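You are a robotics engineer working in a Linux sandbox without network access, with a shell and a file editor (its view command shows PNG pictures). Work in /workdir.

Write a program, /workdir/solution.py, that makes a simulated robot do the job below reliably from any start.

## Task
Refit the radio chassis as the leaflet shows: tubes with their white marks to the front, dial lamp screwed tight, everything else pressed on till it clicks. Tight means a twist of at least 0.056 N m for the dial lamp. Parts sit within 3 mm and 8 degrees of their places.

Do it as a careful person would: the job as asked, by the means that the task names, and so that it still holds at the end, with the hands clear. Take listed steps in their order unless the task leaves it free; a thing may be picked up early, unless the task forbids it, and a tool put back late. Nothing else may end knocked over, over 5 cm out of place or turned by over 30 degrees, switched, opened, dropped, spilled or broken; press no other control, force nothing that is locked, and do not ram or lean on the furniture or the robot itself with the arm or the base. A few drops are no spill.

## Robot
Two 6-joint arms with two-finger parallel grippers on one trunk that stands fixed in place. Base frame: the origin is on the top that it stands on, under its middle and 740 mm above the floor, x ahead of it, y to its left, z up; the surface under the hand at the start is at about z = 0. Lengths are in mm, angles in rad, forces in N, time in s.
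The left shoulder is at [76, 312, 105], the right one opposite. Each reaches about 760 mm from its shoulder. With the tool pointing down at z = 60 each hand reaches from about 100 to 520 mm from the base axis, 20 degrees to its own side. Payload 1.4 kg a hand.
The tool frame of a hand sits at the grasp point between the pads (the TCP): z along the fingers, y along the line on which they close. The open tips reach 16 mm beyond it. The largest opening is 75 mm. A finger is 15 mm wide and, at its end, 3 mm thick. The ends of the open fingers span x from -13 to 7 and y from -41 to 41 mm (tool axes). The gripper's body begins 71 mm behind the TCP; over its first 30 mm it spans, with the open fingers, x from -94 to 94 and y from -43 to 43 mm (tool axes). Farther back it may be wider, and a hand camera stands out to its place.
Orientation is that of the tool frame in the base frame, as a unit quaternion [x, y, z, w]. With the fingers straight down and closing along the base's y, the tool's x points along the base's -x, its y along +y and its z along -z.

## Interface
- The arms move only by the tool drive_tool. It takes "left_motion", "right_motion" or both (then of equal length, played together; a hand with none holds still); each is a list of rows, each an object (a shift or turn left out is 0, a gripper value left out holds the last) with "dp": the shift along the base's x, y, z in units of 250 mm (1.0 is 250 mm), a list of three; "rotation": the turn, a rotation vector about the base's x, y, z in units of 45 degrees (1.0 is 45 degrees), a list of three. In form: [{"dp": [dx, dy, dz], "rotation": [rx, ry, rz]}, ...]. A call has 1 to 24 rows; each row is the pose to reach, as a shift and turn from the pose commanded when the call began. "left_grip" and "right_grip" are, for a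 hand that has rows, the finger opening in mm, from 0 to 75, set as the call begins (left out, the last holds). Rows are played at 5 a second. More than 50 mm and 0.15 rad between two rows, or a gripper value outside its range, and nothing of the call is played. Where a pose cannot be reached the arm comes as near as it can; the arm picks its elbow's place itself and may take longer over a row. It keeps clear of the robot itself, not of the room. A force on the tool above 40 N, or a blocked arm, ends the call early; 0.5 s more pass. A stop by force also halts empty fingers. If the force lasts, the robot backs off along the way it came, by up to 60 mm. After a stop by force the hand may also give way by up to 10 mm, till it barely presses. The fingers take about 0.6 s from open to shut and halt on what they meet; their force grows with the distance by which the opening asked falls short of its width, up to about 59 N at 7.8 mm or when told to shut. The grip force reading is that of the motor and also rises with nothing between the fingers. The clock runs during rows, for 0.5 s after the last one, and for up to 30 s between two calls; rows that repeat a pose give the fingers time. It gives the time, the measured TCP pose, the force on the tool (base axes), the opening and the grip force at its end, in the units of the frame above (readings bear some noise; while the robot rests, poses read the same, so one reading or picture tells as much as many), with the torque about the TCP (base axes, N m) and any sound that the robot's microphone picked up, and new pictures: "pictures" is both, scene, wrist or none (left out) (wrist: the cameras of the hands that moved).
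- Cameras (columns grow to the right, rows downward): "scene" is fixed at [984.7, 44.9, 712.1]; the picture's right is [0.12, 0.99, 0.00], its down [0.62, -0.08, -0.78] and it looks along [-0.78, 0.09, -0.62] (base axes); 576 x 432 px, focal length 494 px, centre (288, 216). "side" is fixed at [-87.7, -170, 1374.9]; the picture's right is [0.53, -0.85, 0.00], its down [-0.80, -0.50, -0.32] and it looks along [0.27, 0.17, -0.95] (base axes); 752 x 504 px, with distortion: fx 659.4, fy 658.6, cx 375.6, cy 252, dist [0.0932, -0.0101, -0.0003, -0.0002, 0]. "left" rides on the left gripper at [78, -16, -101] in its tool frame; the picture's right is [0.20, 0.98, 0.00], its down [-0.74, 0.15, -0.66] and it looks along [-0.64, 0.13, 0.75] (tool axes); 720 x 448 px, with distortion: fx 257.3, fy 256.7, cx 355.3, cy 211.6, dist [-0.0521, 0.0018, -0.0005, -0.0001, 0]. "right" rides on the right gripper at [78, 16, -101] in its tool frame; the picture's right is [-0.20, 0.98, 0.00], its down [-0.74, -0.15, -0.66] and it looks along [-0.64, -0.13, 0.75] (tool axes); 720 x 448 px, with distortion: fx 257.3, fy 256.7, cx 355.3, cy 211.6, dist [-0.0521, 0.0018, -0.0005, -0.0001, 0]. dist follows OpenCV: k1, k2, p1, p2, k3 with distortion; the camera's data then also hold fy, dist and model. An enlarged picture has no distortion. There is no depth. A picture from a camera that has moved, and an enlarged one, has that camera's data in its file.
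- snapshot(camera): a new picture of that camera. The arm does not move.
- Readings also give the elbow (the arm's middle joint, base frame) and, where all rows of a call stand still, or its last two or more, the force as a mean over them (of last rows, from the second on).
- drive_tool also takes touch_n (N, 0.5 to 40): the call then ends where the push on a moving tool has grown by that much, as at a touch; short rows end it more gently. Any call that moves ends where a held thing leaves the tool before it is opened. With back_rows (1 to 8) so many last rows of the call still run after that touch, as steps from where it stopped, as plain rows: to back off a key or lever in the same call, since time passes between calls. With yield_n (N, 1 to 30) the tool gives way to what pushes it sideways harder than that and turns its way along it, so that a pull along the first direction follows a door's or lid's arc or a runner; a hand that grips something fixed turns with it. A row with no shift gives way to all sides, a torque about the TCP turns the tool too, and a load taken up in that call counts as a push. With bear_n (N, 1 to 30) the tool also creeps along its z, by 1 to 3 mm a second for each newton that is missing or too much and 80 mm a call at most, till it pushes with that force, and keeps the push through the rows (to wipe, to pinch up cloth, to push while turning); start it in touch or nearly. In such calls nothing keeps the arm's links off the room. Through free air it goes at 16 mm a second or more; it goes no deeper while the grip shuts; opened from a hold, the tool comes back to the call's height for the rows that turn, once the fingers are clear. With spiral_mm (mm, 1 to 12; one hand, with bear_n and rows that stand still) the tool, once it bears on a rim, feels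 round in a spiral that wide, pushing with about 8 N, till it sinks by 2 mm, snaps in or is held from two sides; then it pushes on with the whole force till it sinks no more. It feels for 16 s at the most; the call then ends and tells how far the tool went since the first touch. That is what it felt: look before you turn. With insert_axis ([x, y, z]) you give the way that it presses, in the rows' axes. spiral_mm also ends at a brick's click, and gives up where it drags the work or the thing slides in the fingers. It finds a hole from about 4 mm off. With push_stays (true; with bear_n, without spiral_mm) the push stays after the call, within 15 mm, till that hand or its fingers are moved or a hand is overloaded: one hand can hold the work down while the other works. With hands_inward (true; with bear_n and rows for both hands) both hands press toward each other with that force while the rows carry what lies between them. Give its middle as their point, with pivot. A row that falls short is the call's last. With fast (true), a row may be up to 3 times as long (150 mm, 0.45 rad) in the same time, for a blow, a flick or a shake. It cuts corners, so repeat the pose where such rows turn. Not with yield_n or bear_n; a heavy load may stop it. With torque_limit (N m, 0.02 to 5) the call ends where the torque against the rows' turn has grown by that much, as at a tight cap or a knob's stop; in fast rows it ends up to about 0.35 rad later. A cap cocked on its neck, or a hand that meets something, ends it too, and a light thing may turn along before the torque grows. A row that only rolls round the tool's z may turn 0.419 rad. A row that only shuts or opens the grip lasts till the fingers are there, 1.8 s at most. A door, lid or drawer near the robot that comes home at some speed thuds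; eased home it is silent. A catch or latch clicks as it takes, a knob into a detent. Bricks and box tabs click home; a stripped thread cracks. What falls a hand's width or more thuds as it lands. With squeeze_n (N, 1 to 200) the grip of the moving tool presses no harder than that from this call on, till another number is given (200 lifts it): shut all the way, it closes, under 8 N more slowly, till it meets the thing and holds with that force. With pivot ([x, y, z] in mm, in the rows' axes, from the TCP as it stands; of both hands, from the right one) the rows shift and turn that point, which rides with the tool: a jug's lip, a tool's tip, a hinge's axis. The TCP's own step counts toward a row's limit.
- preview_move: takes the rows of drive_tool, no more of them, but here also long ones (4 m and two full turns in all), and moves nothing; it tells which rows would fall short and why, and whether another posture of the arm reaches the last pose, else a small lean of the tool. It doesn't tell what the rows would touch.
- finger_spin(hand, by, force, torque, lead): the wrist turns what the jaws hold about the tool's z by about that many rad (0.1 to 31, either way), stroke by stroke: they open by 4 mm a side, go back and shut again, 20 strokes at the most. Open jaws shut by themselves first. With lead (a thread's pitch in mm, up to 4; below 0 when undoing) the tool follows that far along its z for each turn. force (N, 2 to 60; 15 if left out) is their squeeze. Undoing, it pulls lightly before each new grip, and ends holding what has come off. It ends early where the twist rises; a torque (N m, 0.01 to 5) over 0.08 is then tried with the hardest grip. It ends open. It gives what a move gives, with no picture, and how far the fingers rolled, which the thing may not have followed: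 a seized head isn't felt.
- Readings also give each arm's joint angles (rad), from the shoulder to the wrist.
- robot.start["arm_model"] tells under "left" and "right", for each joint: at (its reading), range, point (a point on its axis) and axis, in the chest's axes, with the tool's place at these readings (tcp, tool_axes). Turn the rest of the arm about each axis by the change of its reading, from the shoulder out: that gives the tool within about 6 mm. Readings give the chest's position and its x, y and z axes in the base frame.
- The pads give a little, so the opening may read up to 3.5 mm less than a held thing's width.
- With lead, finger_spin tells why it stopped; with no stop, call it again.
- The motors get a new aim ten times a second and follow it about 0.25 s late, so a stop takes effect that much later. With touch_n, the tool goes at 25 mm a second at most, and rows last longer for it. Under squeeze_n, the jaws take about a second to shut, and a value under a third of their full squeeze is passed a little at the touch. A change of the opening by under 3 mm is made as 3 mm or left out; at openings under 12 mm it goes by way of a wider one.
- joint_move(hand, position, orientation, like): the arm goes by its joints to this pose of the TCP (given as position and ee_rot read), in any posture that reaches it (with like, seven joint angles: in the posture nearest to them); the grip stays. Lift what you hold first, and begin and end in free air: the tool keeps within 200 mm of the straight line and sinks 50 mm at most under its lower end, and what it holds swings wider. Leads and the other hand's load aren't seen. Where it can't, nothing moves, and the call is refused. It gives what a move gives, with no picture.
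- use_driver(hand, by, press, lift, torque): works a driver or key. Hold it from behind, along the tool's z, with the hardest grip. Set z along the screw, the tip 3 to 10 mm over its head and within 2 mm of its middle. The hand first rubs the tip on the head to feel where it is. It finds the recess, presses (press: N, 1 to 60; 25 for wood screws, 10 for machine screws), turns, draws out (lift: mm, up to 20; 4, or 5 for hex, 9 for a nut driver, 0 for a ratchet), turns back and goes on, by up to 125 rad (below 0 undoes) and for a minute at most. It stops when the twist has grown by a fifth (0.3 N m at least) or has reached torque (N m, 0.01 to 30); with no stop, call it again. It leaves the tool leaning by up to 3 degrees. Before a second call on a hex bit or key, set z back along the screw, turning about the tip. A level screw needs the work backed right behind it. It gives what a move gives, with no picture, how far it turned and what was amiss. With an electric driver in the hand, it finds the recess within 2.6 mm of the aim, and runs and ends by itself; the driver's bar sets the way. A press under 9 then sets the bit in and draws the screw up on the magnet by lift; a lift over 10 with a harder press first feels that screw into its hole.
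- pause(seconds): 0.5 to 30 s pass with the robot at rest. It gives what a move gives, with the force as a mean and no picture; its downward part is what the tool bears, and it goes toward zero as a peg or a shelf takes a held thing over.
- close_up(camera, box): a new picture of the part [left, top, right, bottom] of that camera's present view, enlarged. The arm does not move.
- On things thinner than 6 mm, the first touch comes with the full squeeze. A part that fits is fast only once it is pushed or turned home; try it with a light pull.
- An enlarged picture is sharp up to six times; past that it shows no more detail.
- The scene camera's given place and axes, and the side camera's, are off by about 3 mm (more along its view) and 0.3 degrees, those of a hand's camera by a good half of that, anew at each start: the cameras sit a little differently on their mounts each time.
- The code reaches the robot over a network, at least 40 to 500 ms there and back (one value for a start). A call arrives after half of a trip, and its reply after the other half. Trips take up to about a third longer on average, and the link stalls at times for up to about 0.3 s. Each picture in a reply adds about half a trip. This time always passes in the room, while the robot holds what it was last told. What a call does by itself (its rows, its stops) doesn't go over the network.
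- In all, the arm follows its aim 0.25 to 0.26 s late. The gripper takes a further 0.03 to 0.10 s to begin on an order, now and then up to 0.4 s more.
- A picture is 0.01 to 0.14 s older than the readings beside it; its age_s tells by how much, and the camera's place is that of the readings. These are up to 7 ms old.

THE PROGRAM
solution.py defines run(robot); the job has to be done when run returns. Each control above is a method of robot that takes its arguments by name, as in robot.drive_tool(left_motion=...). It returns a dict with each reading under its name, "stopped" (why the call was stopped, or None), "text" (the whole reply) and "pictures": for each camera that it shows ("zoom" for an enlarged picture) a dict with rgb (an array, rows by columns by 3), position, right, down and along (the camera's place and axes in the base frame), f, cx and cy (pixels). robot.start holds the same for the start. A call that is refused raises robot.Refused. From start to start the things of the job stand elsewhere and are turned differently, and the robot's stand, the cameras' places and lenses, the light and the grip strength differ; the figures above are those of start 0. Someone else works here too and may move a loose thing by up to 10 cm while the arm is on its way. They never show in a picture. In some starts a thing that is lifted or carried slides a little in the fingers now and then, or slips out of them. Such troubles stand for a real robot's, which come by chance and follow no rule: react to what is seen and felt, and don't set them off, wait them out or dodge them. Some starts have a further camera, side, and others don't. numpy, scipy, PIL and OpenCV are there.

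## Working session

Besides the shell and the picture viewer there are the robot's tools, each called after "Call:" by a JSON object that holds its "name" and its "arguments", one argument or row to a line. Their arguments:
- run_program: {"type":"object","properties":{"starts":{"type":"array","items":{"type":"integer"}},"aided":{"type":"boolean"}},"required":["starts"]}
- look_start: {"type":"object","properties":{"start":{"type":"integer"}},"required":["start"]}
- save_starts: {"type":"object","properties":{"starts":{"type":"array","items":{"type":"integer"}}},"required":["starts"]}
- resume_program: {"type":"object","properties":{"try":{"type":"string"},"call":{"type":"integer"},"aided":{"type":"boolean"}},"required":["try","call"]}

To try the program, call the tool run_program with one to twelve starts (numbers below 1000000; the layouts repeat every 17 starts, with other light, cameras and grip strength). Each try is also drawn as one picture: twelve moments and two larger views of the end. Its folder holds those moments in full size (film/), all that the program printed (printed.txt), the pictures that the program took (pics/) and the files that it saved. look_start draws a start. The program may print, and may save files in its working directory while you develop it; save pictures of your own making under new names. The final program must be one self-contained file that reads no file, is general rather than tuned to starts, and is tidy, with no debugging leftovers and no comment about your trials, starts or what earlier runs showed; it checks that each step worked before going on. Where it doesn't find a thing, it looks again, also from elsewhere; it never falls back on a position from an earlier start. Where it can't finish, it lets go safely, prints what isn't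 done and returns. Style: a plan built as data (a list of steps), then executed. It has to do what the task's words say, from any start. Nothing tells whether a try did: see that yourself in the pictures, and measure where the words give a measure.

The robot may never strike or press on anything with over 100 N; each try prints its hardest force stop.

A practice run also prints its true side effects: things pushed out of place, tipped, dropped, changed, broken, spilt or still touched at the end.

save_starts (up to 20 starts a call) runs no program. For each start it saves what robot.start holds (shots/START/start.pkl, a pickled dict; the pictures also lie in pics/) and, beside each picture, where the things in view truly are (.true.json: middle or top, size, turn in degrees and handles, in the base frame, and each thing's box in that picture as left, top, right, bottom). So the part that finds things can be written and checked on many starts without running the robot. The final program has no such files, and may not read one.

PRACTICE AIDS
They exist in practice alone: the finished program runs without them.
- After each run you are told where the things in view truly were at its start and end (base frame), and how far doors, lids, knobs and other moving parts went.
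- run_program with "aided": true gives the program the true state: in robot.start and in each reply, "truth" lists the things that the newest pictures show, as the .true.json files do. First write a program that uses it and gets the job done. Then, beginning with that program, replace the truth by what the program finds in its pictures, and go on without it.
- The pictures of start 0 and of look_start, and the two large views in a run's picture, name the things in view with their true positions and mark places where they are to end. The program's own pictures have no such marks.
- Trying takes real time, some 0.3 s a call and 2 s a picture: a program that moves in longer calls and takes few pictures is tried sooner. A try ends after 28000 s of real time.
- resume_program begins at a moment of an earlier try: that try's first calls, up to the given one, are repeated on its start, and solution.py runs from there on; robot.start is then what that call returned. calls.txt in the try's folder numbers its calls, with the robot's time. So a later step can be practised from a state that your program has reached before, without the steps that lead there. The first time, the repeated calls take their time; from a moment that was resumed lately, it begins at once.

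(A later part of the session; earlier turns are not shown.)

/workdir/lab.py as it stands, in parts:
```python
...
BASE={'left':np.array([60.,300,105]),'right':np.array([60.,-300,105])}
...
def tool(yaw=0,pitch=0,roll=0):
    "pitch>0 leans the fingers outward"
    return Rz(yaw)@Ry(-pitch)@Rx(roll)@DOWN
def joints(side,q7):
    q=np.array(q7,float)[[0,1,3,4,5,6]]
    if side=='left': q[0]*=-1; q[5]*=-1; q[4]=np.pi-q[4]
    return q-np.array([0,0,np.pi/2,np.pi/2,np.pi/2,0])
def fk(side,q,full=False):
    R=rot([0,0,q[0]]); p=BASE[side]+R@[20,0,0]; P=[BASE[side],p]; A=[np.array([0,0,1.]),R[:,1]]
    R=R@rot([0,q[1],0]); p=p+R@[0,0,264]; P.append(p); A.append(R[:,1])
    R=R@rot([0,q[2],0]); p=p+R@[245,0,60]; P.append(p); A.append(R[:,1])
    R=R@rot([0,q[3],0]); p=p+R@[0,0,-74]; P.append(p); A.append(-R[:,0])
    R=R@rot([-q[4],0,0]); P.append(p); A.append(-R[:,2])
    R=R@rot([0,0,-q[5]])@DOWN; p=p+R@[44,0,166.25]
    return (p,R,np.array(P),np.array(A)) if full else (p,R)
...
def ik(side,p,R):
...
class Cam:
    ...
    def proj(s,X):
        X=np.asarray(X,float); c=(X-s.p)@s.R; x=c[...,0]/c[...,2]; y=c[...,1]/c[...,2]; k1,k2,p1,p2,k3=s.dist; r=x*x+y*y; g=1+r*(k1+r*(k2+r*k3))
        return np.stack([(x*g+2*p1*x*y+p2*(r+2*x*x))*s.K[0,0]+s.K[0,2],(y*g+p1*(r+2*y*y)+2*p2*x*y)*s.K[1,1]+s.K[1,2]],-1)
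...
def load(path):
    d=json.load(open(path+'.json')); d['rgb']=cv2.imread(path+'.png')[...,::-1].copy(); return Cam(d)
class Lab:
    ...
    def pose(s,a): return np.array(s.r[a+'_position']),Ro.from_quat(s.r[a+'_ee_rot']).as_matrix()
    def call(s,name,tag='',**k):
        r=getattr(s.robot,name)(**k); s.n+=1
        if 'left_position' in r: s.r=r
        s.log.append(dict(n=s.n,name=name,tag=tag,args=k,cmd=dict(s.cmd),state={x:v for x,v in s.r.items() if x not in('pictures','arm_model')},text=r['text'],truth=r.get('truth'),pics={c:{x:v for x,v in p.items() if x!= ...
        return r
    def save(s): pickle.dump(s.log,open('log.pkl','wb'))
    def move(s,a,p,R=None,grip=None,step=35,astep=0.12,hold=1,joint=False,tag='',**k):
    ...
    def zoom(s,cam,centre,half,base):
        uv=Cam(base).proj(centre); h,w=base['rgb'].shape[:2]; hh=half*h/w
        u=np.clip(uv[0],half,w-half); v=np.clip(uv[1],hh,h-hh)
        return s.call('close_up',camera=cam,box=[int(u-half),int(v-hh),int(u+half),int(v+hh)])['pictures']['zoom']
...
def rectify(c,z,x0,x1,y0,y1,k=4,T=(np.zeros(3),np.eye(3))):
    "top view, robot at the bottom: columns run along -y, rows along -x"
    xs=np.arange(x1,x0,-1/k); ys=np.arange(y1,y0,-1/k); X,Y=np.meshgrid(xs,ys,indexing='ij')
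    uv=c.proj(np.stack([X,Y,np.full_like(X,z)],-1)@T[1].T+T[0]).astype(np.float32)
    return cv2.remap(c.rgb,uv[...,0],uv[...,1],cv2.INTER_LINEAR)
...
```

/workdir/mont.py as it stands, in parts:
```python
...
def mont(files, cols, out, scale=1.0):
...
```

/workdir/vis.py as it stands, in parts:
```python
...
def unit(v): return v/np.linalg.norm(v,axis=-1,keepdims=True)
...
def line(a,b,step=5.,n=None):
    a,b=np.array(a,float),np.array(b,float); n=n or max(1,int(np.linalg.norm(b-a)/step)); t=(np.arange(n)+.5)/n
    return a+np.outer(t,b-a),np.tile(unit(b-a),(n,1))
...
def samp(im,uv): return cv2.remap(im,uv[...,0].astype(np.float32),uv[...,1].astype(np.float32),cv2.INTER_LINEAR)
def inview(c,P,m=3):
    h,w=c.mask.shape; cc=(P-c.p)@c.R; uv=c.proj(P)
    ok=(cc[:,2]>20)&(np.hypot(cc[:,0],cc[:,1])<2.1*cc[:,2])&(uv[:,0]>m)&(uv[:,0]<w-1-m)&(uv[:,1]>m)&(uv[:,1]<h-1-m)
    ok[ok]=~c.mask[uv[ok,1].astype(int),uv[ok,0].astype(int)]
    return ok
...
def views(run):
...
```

```bash
cd /workdir
python3 - <<'E'
from vis import *
for run in ('runs/007_start13','runs/007_start16','runs/005_start3','runs/006_start0'):
  log=pickle.load(open(run+'/log.pkl','rb'))
  for a in BASE:
    X=[];Y=[]
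    for e in log:
        if e['name']!='drive_tool' or a+'_motion' not in e['args'] or e['state']['stopped']: continue
        st=e['state']; q=joints(a,st[a+'_joint angles']); qc=ik(a,*e['cmd'][a])
        if qc is None: continue
        p,R,P,A=fk(a,q,True); J=np.vstack([np.cross(A,p-P).T/1000,A.T]); X.append(qc-q); Y.append(J.T@np.r_[st[a+'_ft_force'],st[a+'_ft_torque']])
    X,Y=np.array(X),np.array(Y)
    if len(X)<6: continue
    f=[np.polyfit(X[:,j],Y[:,j],1) for j in range(6)]
    print(run[-7:],a,'K',np.array([x[0] for x in f]),'zero at',np.degrees([-x[1]/x[0] for x in f]),'res',np.array([np.std(Y[:,j]-np.polyval(f[j],X[:,j])) for j in range(6)]),'lo',np.degrees(np.percentile(X,15,0)),'hi',np.degrees(np.percentile(X,85,0)))
E
cat > solution.py <<'E'
import sys,os,time; sys.path.insert(0,'/workdir')
from vis import *
def run(robot):
    L=Lab(robot); a='left'
    L.move(a,L.cmd[a][0]+[0,0,60],tool(0,20)); L.move(a,[400,130,170],tool(-20,25),joint=True)
    q0=ik(a,*L.cmd[a]); d=np.radians([.1,.2,.2,.2,.2,.2]); t=time.time(); c=L.r['clock']
    for k in list(range(1,19))+list(range(17,-8,-1)):
        L.move(a,*fk(a,q0+k*d),hold=1)
        q=ik(a,*L.pose(a)); print(k,np.degrees(q-q0),np.degrees(q0+k*d-q))
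    print('real',time.time()-t,'sim',L.r['clock']-c)
    for i in range(3):
        L.call('pause',seconds=3); q=ik(a,*L.pose(a)); print('pause',np.degrees(q-q0))
    t=time.time(); L.call('pause',seconds=20); print('pause20',time.time()-t)
    t=time.time(); L.call('snapshot',camera='left'); print('snap',time.time()-t)
    t=time.time(); L.call('snapshot',camera='left'); print('snap',time.time()-t)
    t=time.time(); L.call('close_up',camera='left',box=[200,0,500,200]); print('zoom',time.time()-t)
    t=time.time(); L.call('close_up',camera='scene',box=[200,100,500,300]); print('zoom',time.time()-t)
    L.save()
E
```

```text
start13 left K [-24.35  12.97 -50.03  35.8    0.89  -4.52] zero at [ 0.05 -0.44 -0.12 -0.16 -0.79 -0.49] res [0.3  0.4  0.41 0.61 0.1  0.09] lo [-0.33 -1.03 -1.28 -0.81 -0.97 -0.97] hi [0.33 0.97 1.07 0.64 0.83 0.58]
start13 right K [-16.83  22.02 -63.45  16.37   0.73  -4.08] zero at [-0.04 -0.02 -0.12  0.08  0.14  0.32] res [0.3  0.4  0.38 0.76 0.13 0.09] lo [-0.44 -0.97 -1.39 -0.95 -0.82 -0.85] hi [0.31 0.94 0.97 0.88 0.83 0.93]
start16 left K [-29.21  14.6  -54.75  31.69   0.91  -5.46] zero at [-0.05 -0.49 -0.12 -0.11 -1.89 -0.45] res [0.3  0.38 0.54 0.63 0.12 0.08] lo [-0.43 -0.96 -1.18 -0.75 -0.85 -0.86] hi [0.34 0.91 0.8  0.78 0.69 0.5 ]
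start16 right K [-12.66  19.17 -66.57  11.58   2.97  -3.99] zero at [-0.04 -0.11 -0.   -0.33 -0.1  -0.01] res [0.32 0.39 0.62 0.83 0.12 0.1 ] lo [-0.5  -1.05 -1.13 -1.24 -0.89 -0.81] hi [0.57 1.   0.82 0.96 0.98 0.78]
_start3 left K [-27.1   17.04 -52.51  13.71   0.04  -1.25] zero at [ 0.2  -0.57 -0.01 -0.73 32.78 -0.13] res [0.17 0.3  0.3  0.69 0.13 0.07] lo [-0.3  -0.94 -1.53 -0.83 -0.24 -0.94] hi [0.46 1.08 0.86 0.96 0.51 1.11]
_start0 left K [-17.22  15.24 -74.56   6.71  -1.33  -3.01] zero at [ 0.12 -1.45 -0.17 -3.1   1.71  0.18] res [0.11 0.44 0.53 0.72 0.09 0.06] lo [-0.05 -1.15 -1.46 -0.5  -0.73 -0.37] hi [0.64 1.16 0.15 0.43 0.89 0.86]
_start0 right K [-37.14  -6.29 -48.44  28.64   2.8    1.9 ] zero at [ 0.21 -3.15 -0.18 -0.13  0.84 -0.61] res [0.11 0.47 0.19 0.13 0.05 0.05] lo [-0.26 -0.72  0.65 -1.26 -0.48 -0.58] hi [ 0.31  0.73  0.86 -0.5   0.69  0.7 ]
```

Call:
{"name": "run_program", "arguments": {
  "starts": [14],
  "aided": true
}}

```text
start 14: the program ran to its end; ended at 88 s after 53 calls; force stops 0; side effects: none; picture: runs/008_start14/film.png
truly, at the start (base frame, mm): radio chassis middle [352.0, 180.0, 57.0], turned -90.0 degrees; large glass tube middle [415.0, 550.0, 67.0], turned -90.0 degrees; small glass tube middle [415.0, 485.0, 53.0], turned -70.0 degrees; small glass tube middle [415.0, 420.0, 53.0], turned -105.0 degrees; black metal tube middle [340.0, 550.0, 44.0], turned -115.0 degrees; black metal tube middle [340.0, 485.0, 44.0], turned -80.0 degrees; silver tube shield middle [375.0, -251.0, 27.0], turned -40.0 degrees; silver tube shield middle [300.0, -137.0, 29.0], turned 150.0 degrees; copper coil cover middle [398.0, -132.0, 27.0], turned 134.0 degrees; copper coil cover middle [455.0, -192.0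, 27.0], turned 59.0 degrees; cream knob middle [211.0, 150.0, 19.0], turned -11.0 degrees; cream knob middle [131.0, -120.0, 10.0], turned 154.0 degrees; cream knob middle [265.0, -185.0, 19.0], turned -90.0 degrees; dial lamp middle [265.0, 460.0, 33.0], turned -90.0 degrees; brown felt board middle [340.0, 180.0, 13.0], turned -90.0 degrees; radio leaflet middle [611.0, 233.0, 133.0], turned -90.0 degrees
truly, at the end (base frame, mm): radio chassis middle [352.0, 180.0, 57.0], turned -90.0 degrees; large glass tube middle [415.0, 550.0, 67.0], turned -90.0 degrees; small glass tube middle [415.0, 485.0, 53.0], turned -70.0 degrees; small glass tube middle [415.0, 420.0, 53.0], turned -105.0 degrees; black metal tube middle [340.0, 550.0, 44.0], turned -115.0 degrees; black metal tube middle [340.0, 485.0, 44.0], turned -80.0 degrees; silver tube shield middle [375.0, -251.0, 27.0], turned -40.0 degrees; silver tube shield middle [300.0, -137.0, 29.0], turned 150.0 degrees; copper coil cover middle [398.0, -132.0, 27.0], turned 134.0 degrees; copper coil cover middle [455.0, -192.0, 27.0], turned 59.0 degrees; cream knob middle [211.0, 150.0, 19.0], turned -11.0 degrees; cream knob middle [131.0, -120.0, 10.0], turned 154.0 degrees; cream knob middle [265.0, -185.0, 19.0], turned -90.0 degrees; dial lamp middle [265.0, 460.0, 33.0], turned -90.0 degrees; brown felt board middle [340.0, 180.0, 13.0], turned -90.0 degrees; radio leaflet middle [611.0, 233.0, 133.0], turned -90.0 degrees
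 1.65 1.86 1.91] [0.57 1.07 0.59 0.95 0.74 0.69]
14 [0.77 1.91 2.19 2.13 2.08 2.21] [0.63 0.89 0.61 0.67 0.72 0.59]
15 [0.87 2.06 2.18 2.31 2.2  2.29] [0.63 0.94 0.82 0.69 0.8  0.71]
16 [1.16 2.01 2.94 2.25 2.61 2.73] [0.44 1.19 0.26 0.95 0.59 0.47]
17 [1.14 2.21 2.99 2.45 2.74 2.8 ] [0.56 1.19 0.41 0.95 0.66 0.6 ]
18 [1.33 2.94 2.87 3.24 2.92 2.92] [0.47 0.66 0.73 0.36 0.68 0.68]
17 [1.27 2.83 2.99 3.15 2.76 2.88] [0.43 0.57 0.41 0.25 0.64 0.52]
16 [1.27 2.83 2.96 3.18 2.76 2.88] [0.33 0.37 0.24 0.02 0.44 0.32]
15 [1.27 2.83 2.96 3.18 2.76 2.88] [ 0.23  0.17  0.04 -0.18  0.24  0.12]
14 [1.28 2.85 2.91 3.2  2.76 2.89] [ 0.12 -0.05 -0.11 -0.4   0.04 -0.09]
13 [1.19 2.86 2.88 3.23 2.74 2.8 ] [ 0.11 -0.26 -0.28 -0.63 -0.14 -0.2 ]
12 [1.17 2.83 2.94 3.2  2.73 2.78] [ 0.03 -0.43 -0.54 -0.8  -0.33 -0.38]
11 [1.11 2.76 3.   3.11 2.69 2.72] [-0.01 -0.56 -0.8  -0.91 -0.49 -0.52]
10 [1.07 2.7  3.01 2.78 2.63 2.24] [-0.07 -0.7  -1.01 -0.78 -0.63 -0.24]
9 [1.1  2.69 2.99 2.73 2.49 2.18] [-0.2  -0.89 -1.19 -0.93 -0.69 -0.38]
8 [1.02 2.65 2.71 2.5  2.3  2.01] [-0.22 -1.05 -1.11 -0.9  -0.7  -0.41]
7 [0.99 2.52 2.72 2.11 1.89 1.85] [-0.29 -1.12 -1.32 -0.71 -0.49 -0.45]
6 [1.   2.57 2.11 2.17 1.96 1.62] [-0.4  -1.37 -0.91 -0.97 -0.76 -0.42]
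5 [0.89 2.32 1.74 1.93 1.54 1.39] [-0.39 -1.32 -0.74 -0.93 -0.54 -0.39]
4 [0.7  2.23 1.74 1.83 1.29 1.12] [-0.3  -1.43 -0.94 -1.03 -0.49 -0.32]
3 [0.68 1.77 1.69 1.4  1.22 0.93] [-0.38 -1.17 -1.09 -0.8  -0.62 -0.33]
2 [0.6  1.71 1.13 1.36 0.83 0.6 ] [-0.4  -1.31 -0.73 -0.96 -0.43 -0.2 ]
1 [0.47 1.69 1.06 1.25 0.72 0.49] [-0.37 -1.49 -0.86 -1.05 -0.52 -0.29]
0 [0.44 1.29 0.94 0.84 0.51 0.2 ] [-0.44 -1.29 -0.94 -0.84 -0.51 -0.2 ]
-1 [0.35 0.76 0.62 0.51 0.38 0.2 ] [-0.45 -0.96 -0.82 -0.71 -0.58 -0.4 ]
-2 [0.35 0.71 0.65 0.45 0.2  0.01] [-0.55 -1.11 -1.05 -0.85 -0.6  -0.41]
-3 [ 0.17  0.67  0.34  0.38 -0.05 -0.34] [-0.47 -1.27 -0.94 -0.98 -0.55 -0.26]
-4 [ 0.01  0.18  0.29 -0.26 -0.24 -0.5 ] [-0.41 -0.98 -1.09 -0.54 -0.56 -0.3 ]
-5 [-0.04  0.17 -0.38 -0.29 -0.4  -0.7 ] [-0.46 -1.17 -0.62 -0.71 -0.6  -0.3 ]
-6 [-0.12 -0.16 -0.49 -0.4  -0.64 -0.92] [-0.48 -1.04 -0.71 -0.8  -0.56 -0.28]
-7 [-0.32 -0.12 -0.63 -0.36 -0.92 -1.28] [-0.38 -1.28 -0.77 -1.04 -0.48 -0.12]
real 82.72554063796997 sim 49.3
pause [-0.33 -0.24 -0.61 -0.43 -0.83 -1.18]
pause [-0.33 -0.23 -0.76 -0.4  -0.86 -1.17]
pause [-0.39 -0.26 -0.81 -0.42 -0.94 -1.32]
pause20 24.19845676422119
snap 2.396730422973633
snap 1.649017333984375
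zoom 1.8502681255340576
zoom 1.225172996520996
```

```bash
cd /workdir
cat > t5.py <<'E'
from vis import *; from mont import mont
F=pickle.load(open('runs/007_start13/fit.pkl','rb')); V=views('runs/007_start13'); best=[]
for o,c in zip(F,V):
    c.p,c.R=o['p'],o['R']; P=np.array([[265,310,25],[340,400,25],[415,400,25],[415,270,25],[210,450,9],[340,335,25.]])
    best.append((inview(c,P).sum(),-np.linalg.norm(c.p-[300,300,200]),c))
best.sort(key=lambda b:(-b[0],-b[1])); ims=[]
def grid(im,x1,y1,k,st=20):
    im=im.copy()
    for i in range(0,im.shape[0],st*k): cv2.line(im,(0,i),(3000,i),(0,255,255),1); cv2.putText(im,str(int(x1-i/k)),(0,i),0,.4,(0,0,255))
    for i in range(0,im.shape[1],st*k): cv2.line(im,(i,0),(i,3000),(0,255,255),1); cv2.putText(im,str(int(y1-i/k)),(i,12),0,.4,(0,0,255))
    return im[...,::-1]
for b in best[:2]:
    for z in (9,25): ims.append(grid(rectify(b[2],z,-140,140,180,440,3,(np.array([340,30,0]),np.eye(3))),140,440,3))
mont(ims,2,'v/a.png')
E
python3 t5.py
```

```text
(no output)
```

View /workdir/v/c.png

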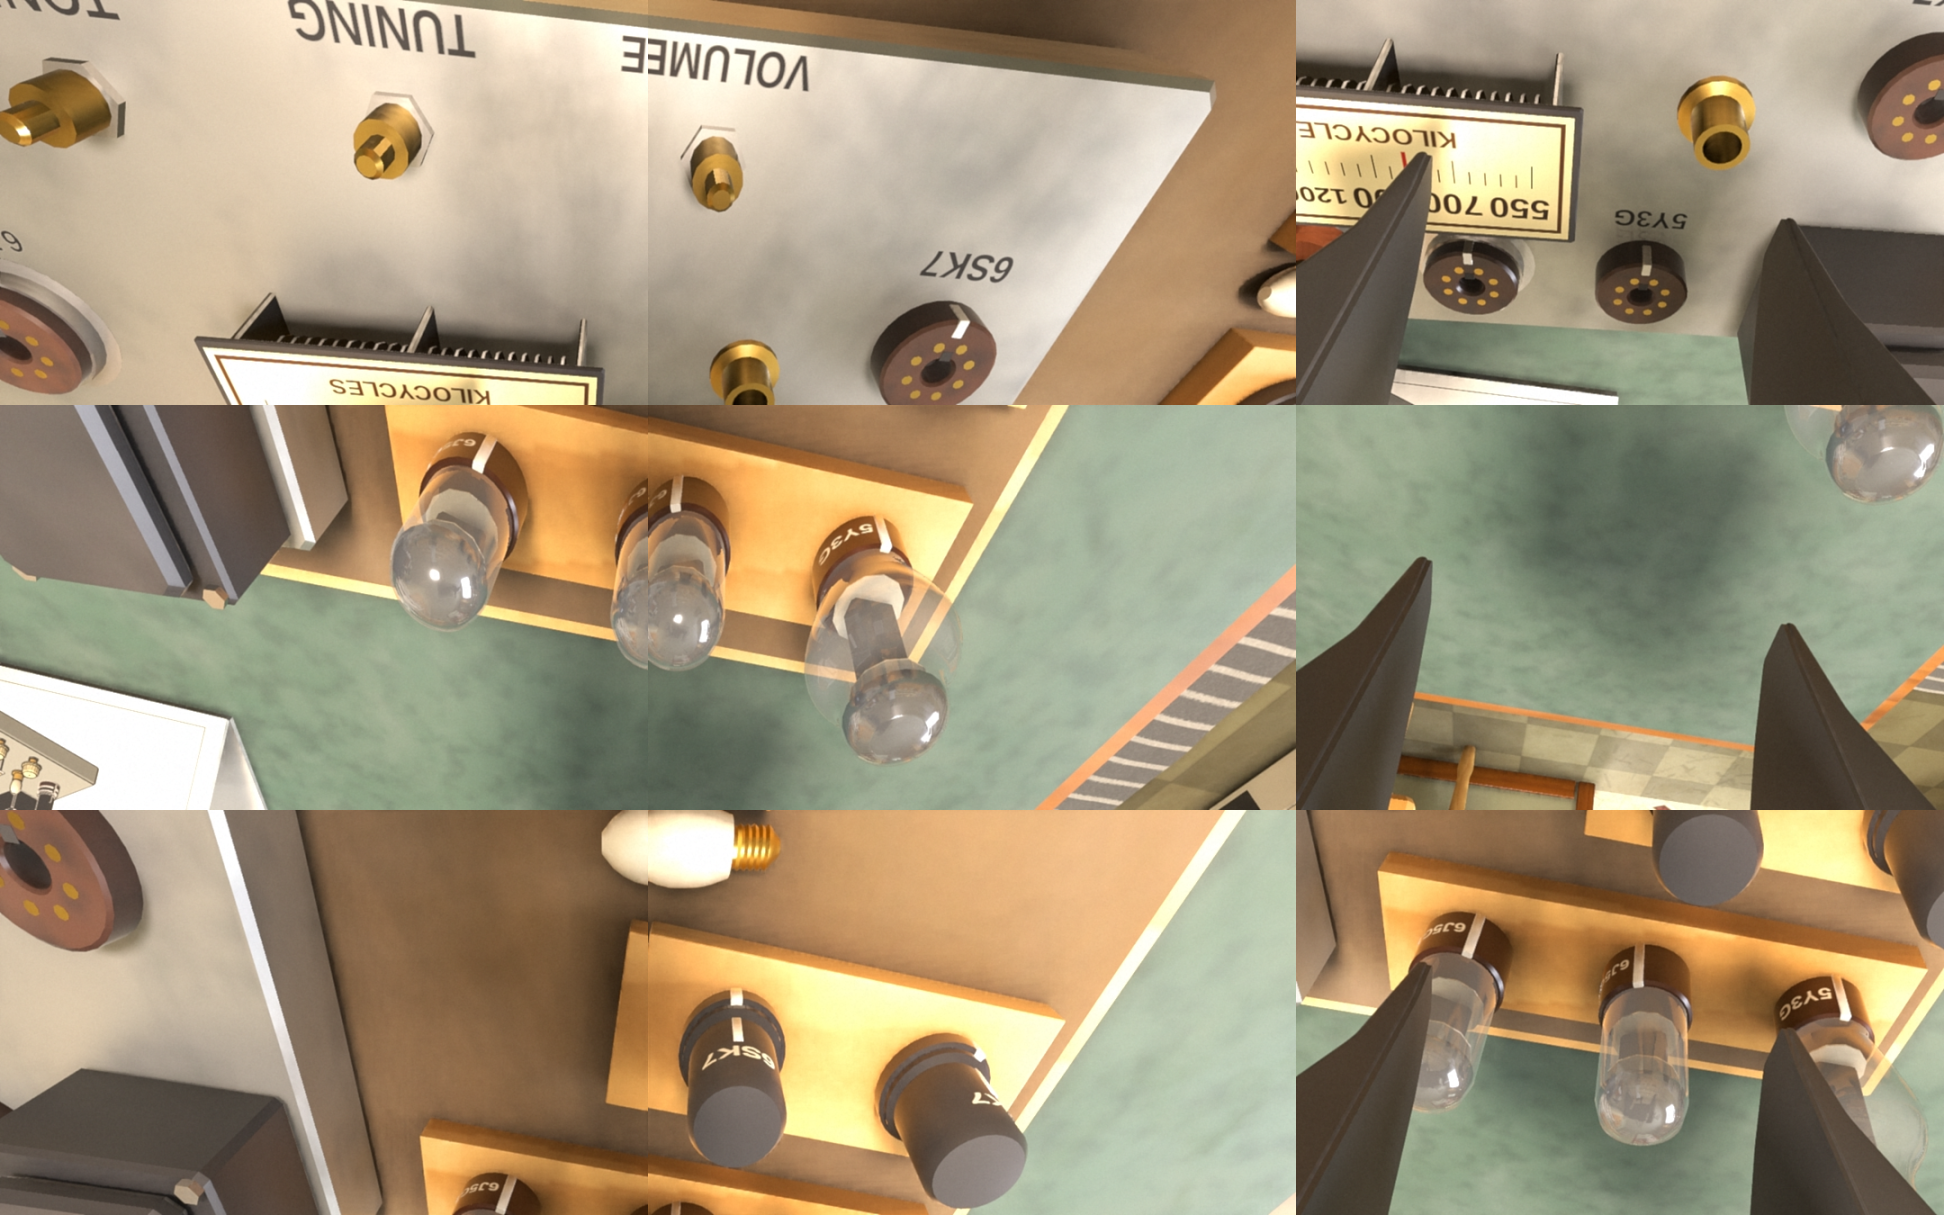

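View /workdir/v/a.png

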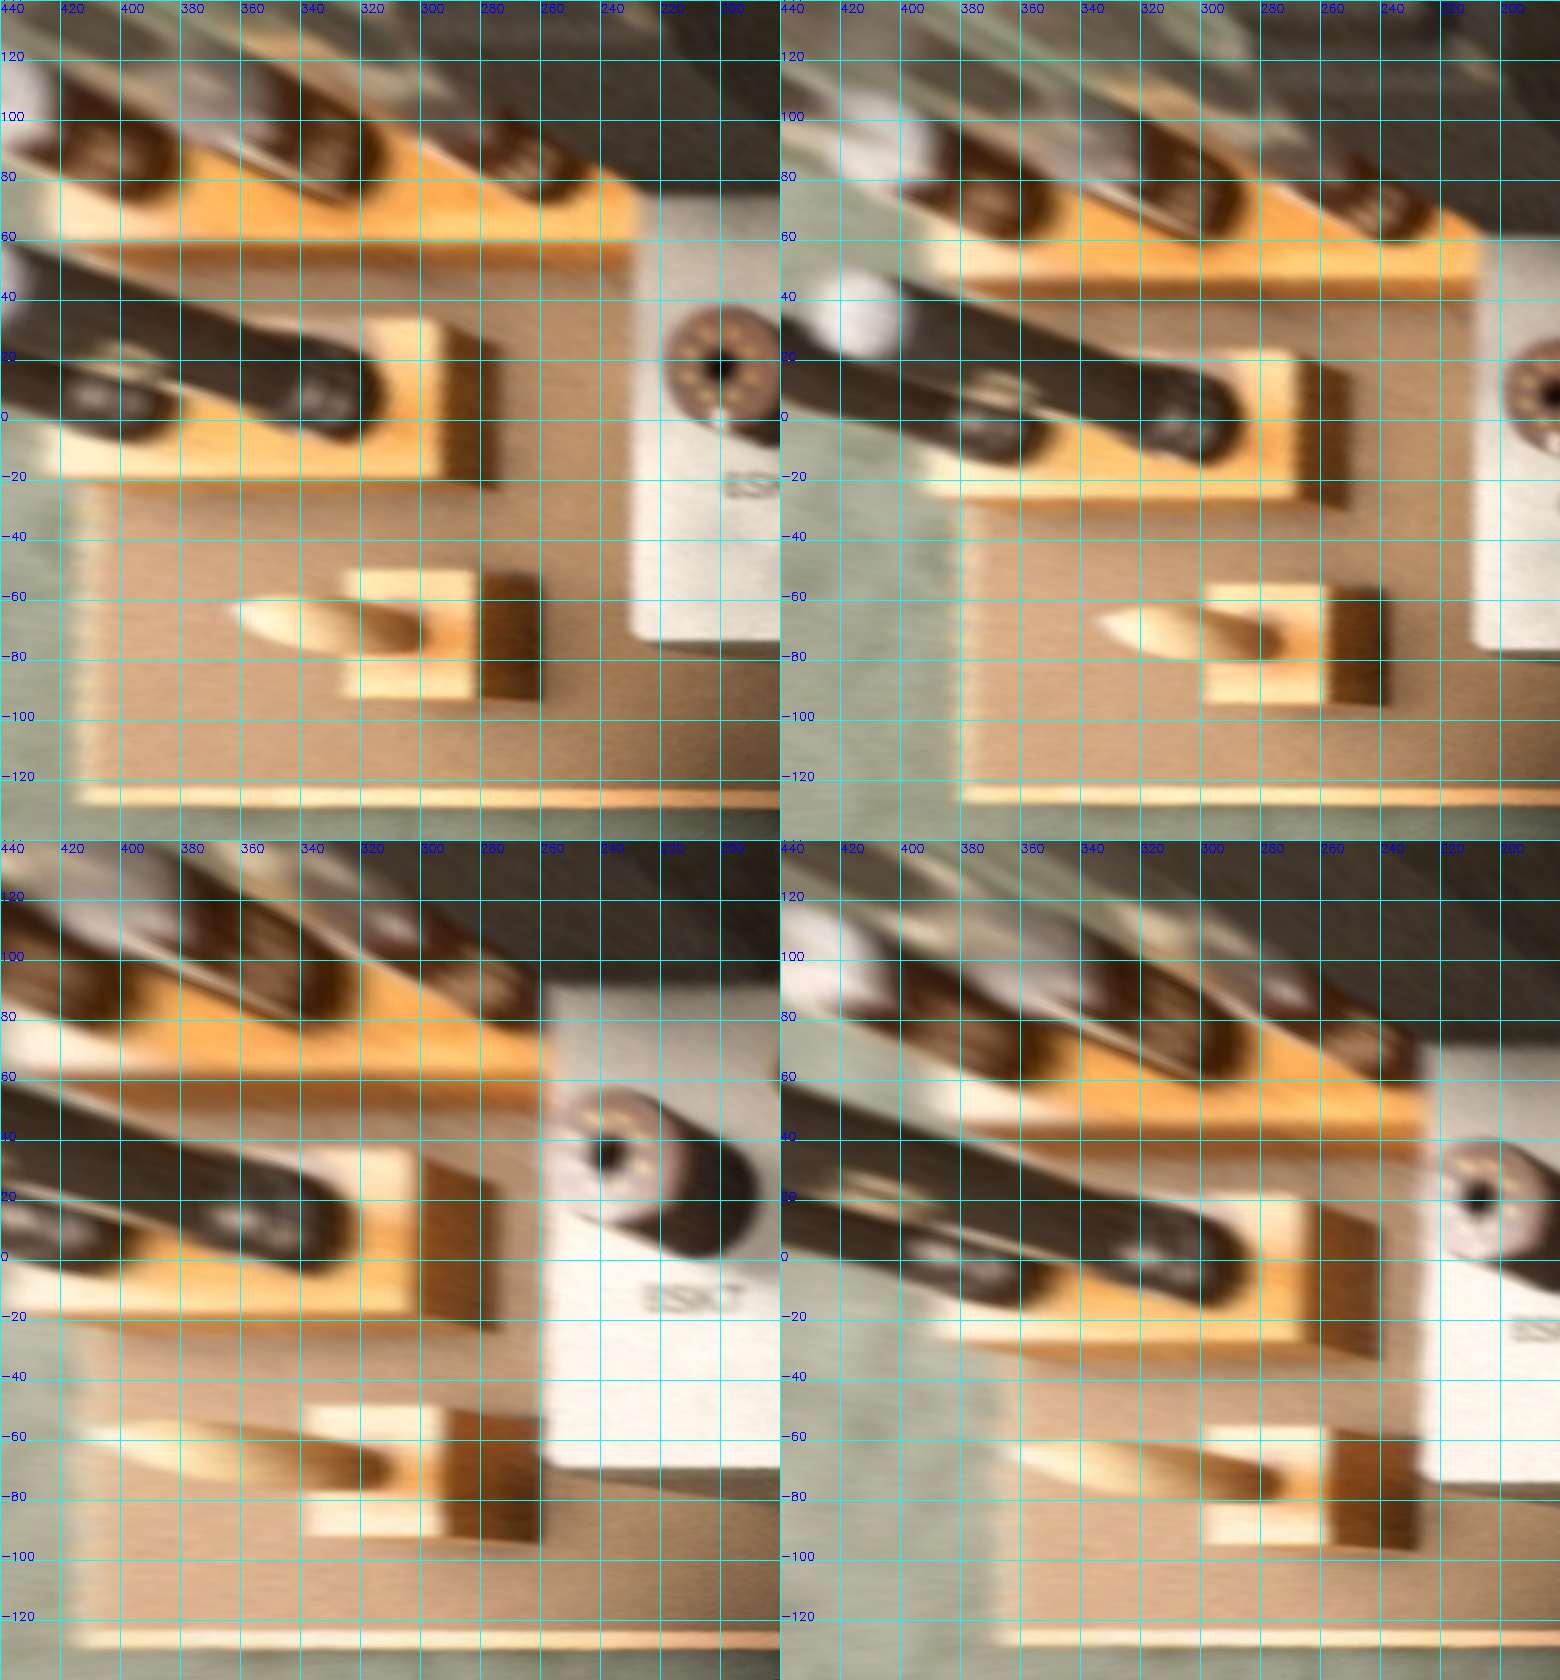

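```bash
cd /workdir
cat > solution.py <<'E'
import sys,os,time; sys.path.insert(0,'/workdir')
from vis import *
def run(robot):
    L=Lab(robot); S=robot.start['pictures']; T=robot.start['truth']
    L.move('left',L.cmd['left'][0]+[0,0,60],tool(0,20)); L.move('left',[300,200,200],tool(0,20),joint=True)
    L.move('right',L.cmd['right'][0]+[0,0,60],tool(0,20)); L.move('right',[200,-560,200],tool(-60,20),joint=True)
    for t in T:
        if t['name'].split()[-1] in ('shield','cover','knob','lamp'): L.zoom('side',t['centre'],62,S['side'])
    L.zoom('scene',[385,432,53],48,S['scene']); L.zoom('scene',[382,497,70],48,S['scene']); L.zoom('scene',[290,430,40],48,S['scene'])
    L.move('left',[330,430,210],tool(15,20),joint=True)
    for p,R in (([330,440,150],tool(10,35)),([300,480,125],tool(0,30))):
        r=L.move('left',p,R,joint=True,hold=2,pictures='wrist'); c=r['pictures']['left']
        for t in T:
            if t['name'].split()[-1] in ('tube',) and t['centre'][1]>400: L.zoom('left',t['centre'],110,c)
    L.save()
E
```

```text
(no output)
```

Call:
{"name": "run_program", "arguments": {
  "starts": [0],
  "aided": true
}}

```text
start 0: the program ran to its end; ended at 22 s after 26 calls; force stops 0; side effects: none; picture: runs/009_start0/film.png
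truly, at the start (base frame, mm): radio chassis middle [328.0, 129.0, 57.0], turned -86.0 degrees; large glass tube middle [382.0, 497.0, 67.0], turned -88.0 degrees; small glass tube middle [385.0, 432.0, 53.0], turned -68.0 degrees; small glass tube middle [387.0, 368.0, 53.0], turned -103.0 degrees; black metal tube middle [307.0, 495.0, 44.0], turned -113.0 degrees; black metal tube middle [310.0, 430.0, 44.0], turned -78.0 degrees; silver tube shield middle [202.0, -103.0, 28.0], turned 85.0 degrees; silver tube shield middle [403.0, -254.0, 29.0], turned 79.0 degrees; copper coil cover middle [506.0, 66.0, 18.0], turned 6.0 degrees; copper coil cover middle [357.0, -179.0, 27.0], turned -25.0 degrees; cream knob middle [421.0, -144.0, 19.0], turned -178.0 degrees; cream knob middle [186.0, -289.0, 13.0], turned 97.0 degrees; cream knob middle [235.0, -230.0, 19.0], turned 77.0 degrees; dial lamp middle [266.0, 408.0, 17.0], turned 30.0 degrees; brown felt board middle [321.0, 125.0, 13.0], turned -88.0 degrees; radio leaflet middle [617.0, 8.0, 133.0], turned -93.0 degrees
truly, at the end (base frame, mm): radio chassis middle [328.0, 129.0, 57.0], turned -86.0 degrees; large glass tube middle [382.0, 497.0, 67.0], turned -88.0 degrees; small glass tube middle [385.0, 432.0, 53.0], turned -68.0 degrees; small glass tube middle [387.0, 368.0, 53.0], turned -103.0 degrees; black metal tube middle [307.0, 495.0, 44.0], turned -113.0 degrees; black metal tube middle [310.0, 430.0, 44.0], turned -78.0 degrees; silver tube shield middle [202.0, -103.0, 28.0], turned 85.0 degrees; silver tube shield middle [403.0, -254.0, 29.0], turned 79.0 degrees; copper coil cover middle [506.0, 66.0, 18.0], turned 6.0 degrees; copper coil cover middle [357.0, -179.0, 27.0], turned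 -25.0 degrees; cream knob middle [421.0, -144.0, 19.0], turned -178.0 degrees; cream knob middle [186.0, -289.0, 13.0], turned 97.0 degrees; cream knob middle [235.0, -230.0, 19.0], turned 77.0 degrees; dial lamp middle [266.0, 408.0, 17.0], turned 30.0 degrees; brown felt board middle [321.0, 125.0, 13.0], turned -88.0 degrees
```

```bash
cd /workdir; python3 - <<'E'
from vis import *; from mont import mont
V=views('runs/009_start0'); T=[t for t in json.load(open('shots/0/pics/000_side.true.json'))['things'] if t['name'].split()[-1] in ('shield','cover','knob','lamp')]
def bill(c,o,a,L,W,k=7):
    a=unit(np.array(a,float)); v=unit(np.array(o)-c.p); b=unit(np.cross(a,v)); zs=np.arange(-L,L,1/k); rs=np.arange(-W,W,1/k); A,B=np.meshgrid(zs,rs)
    im=samp(c.rgb,c.proj(o+A[...,None]*a+B[...,None]*b)); im=np.ascontiguousarray(im[...,::-1])
    for z in range(-L,L,5): cv2.line(im,((z+L)*k,0),((z+L)*k,12 if z%10 else 2000),(255,255,0),1); z%10 or cv2.putText(im,str(z),((z+L)*k,25),0,.4,(0,0,255))
    for r in range(-W,W,5): cv2.line(im,(0,(r+W)*k),(12 if r%10 else 2000,(r+W)*k),(255,255,0),1); r%10 or cv2.putText(im,str(r),(12,(r+W)*k),0,.4,(0,0,255))
    print(np.degrees(np.arccos(a@v)).round(),end=' ')
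    return im
ims=[]
for t,c in zip(T,V):
    y=np.radians(t['yaw']+90); a=[np.cos(y),np.sin(y),0] if t['tilt']>45 else [0,0,1]
    if t['tilt']>45: ims.append(bill(c,np.array(t['centre']),a,55,30))
mont(ims,2,'v/a.png')
mont([c.file+'.png' for c in V[8:11]+V[12:16]+V[17:19]],3,'v/b.png',.85)
E
```

```text
102.0 110.0 83.0 83.0 101.0 78.0 
```

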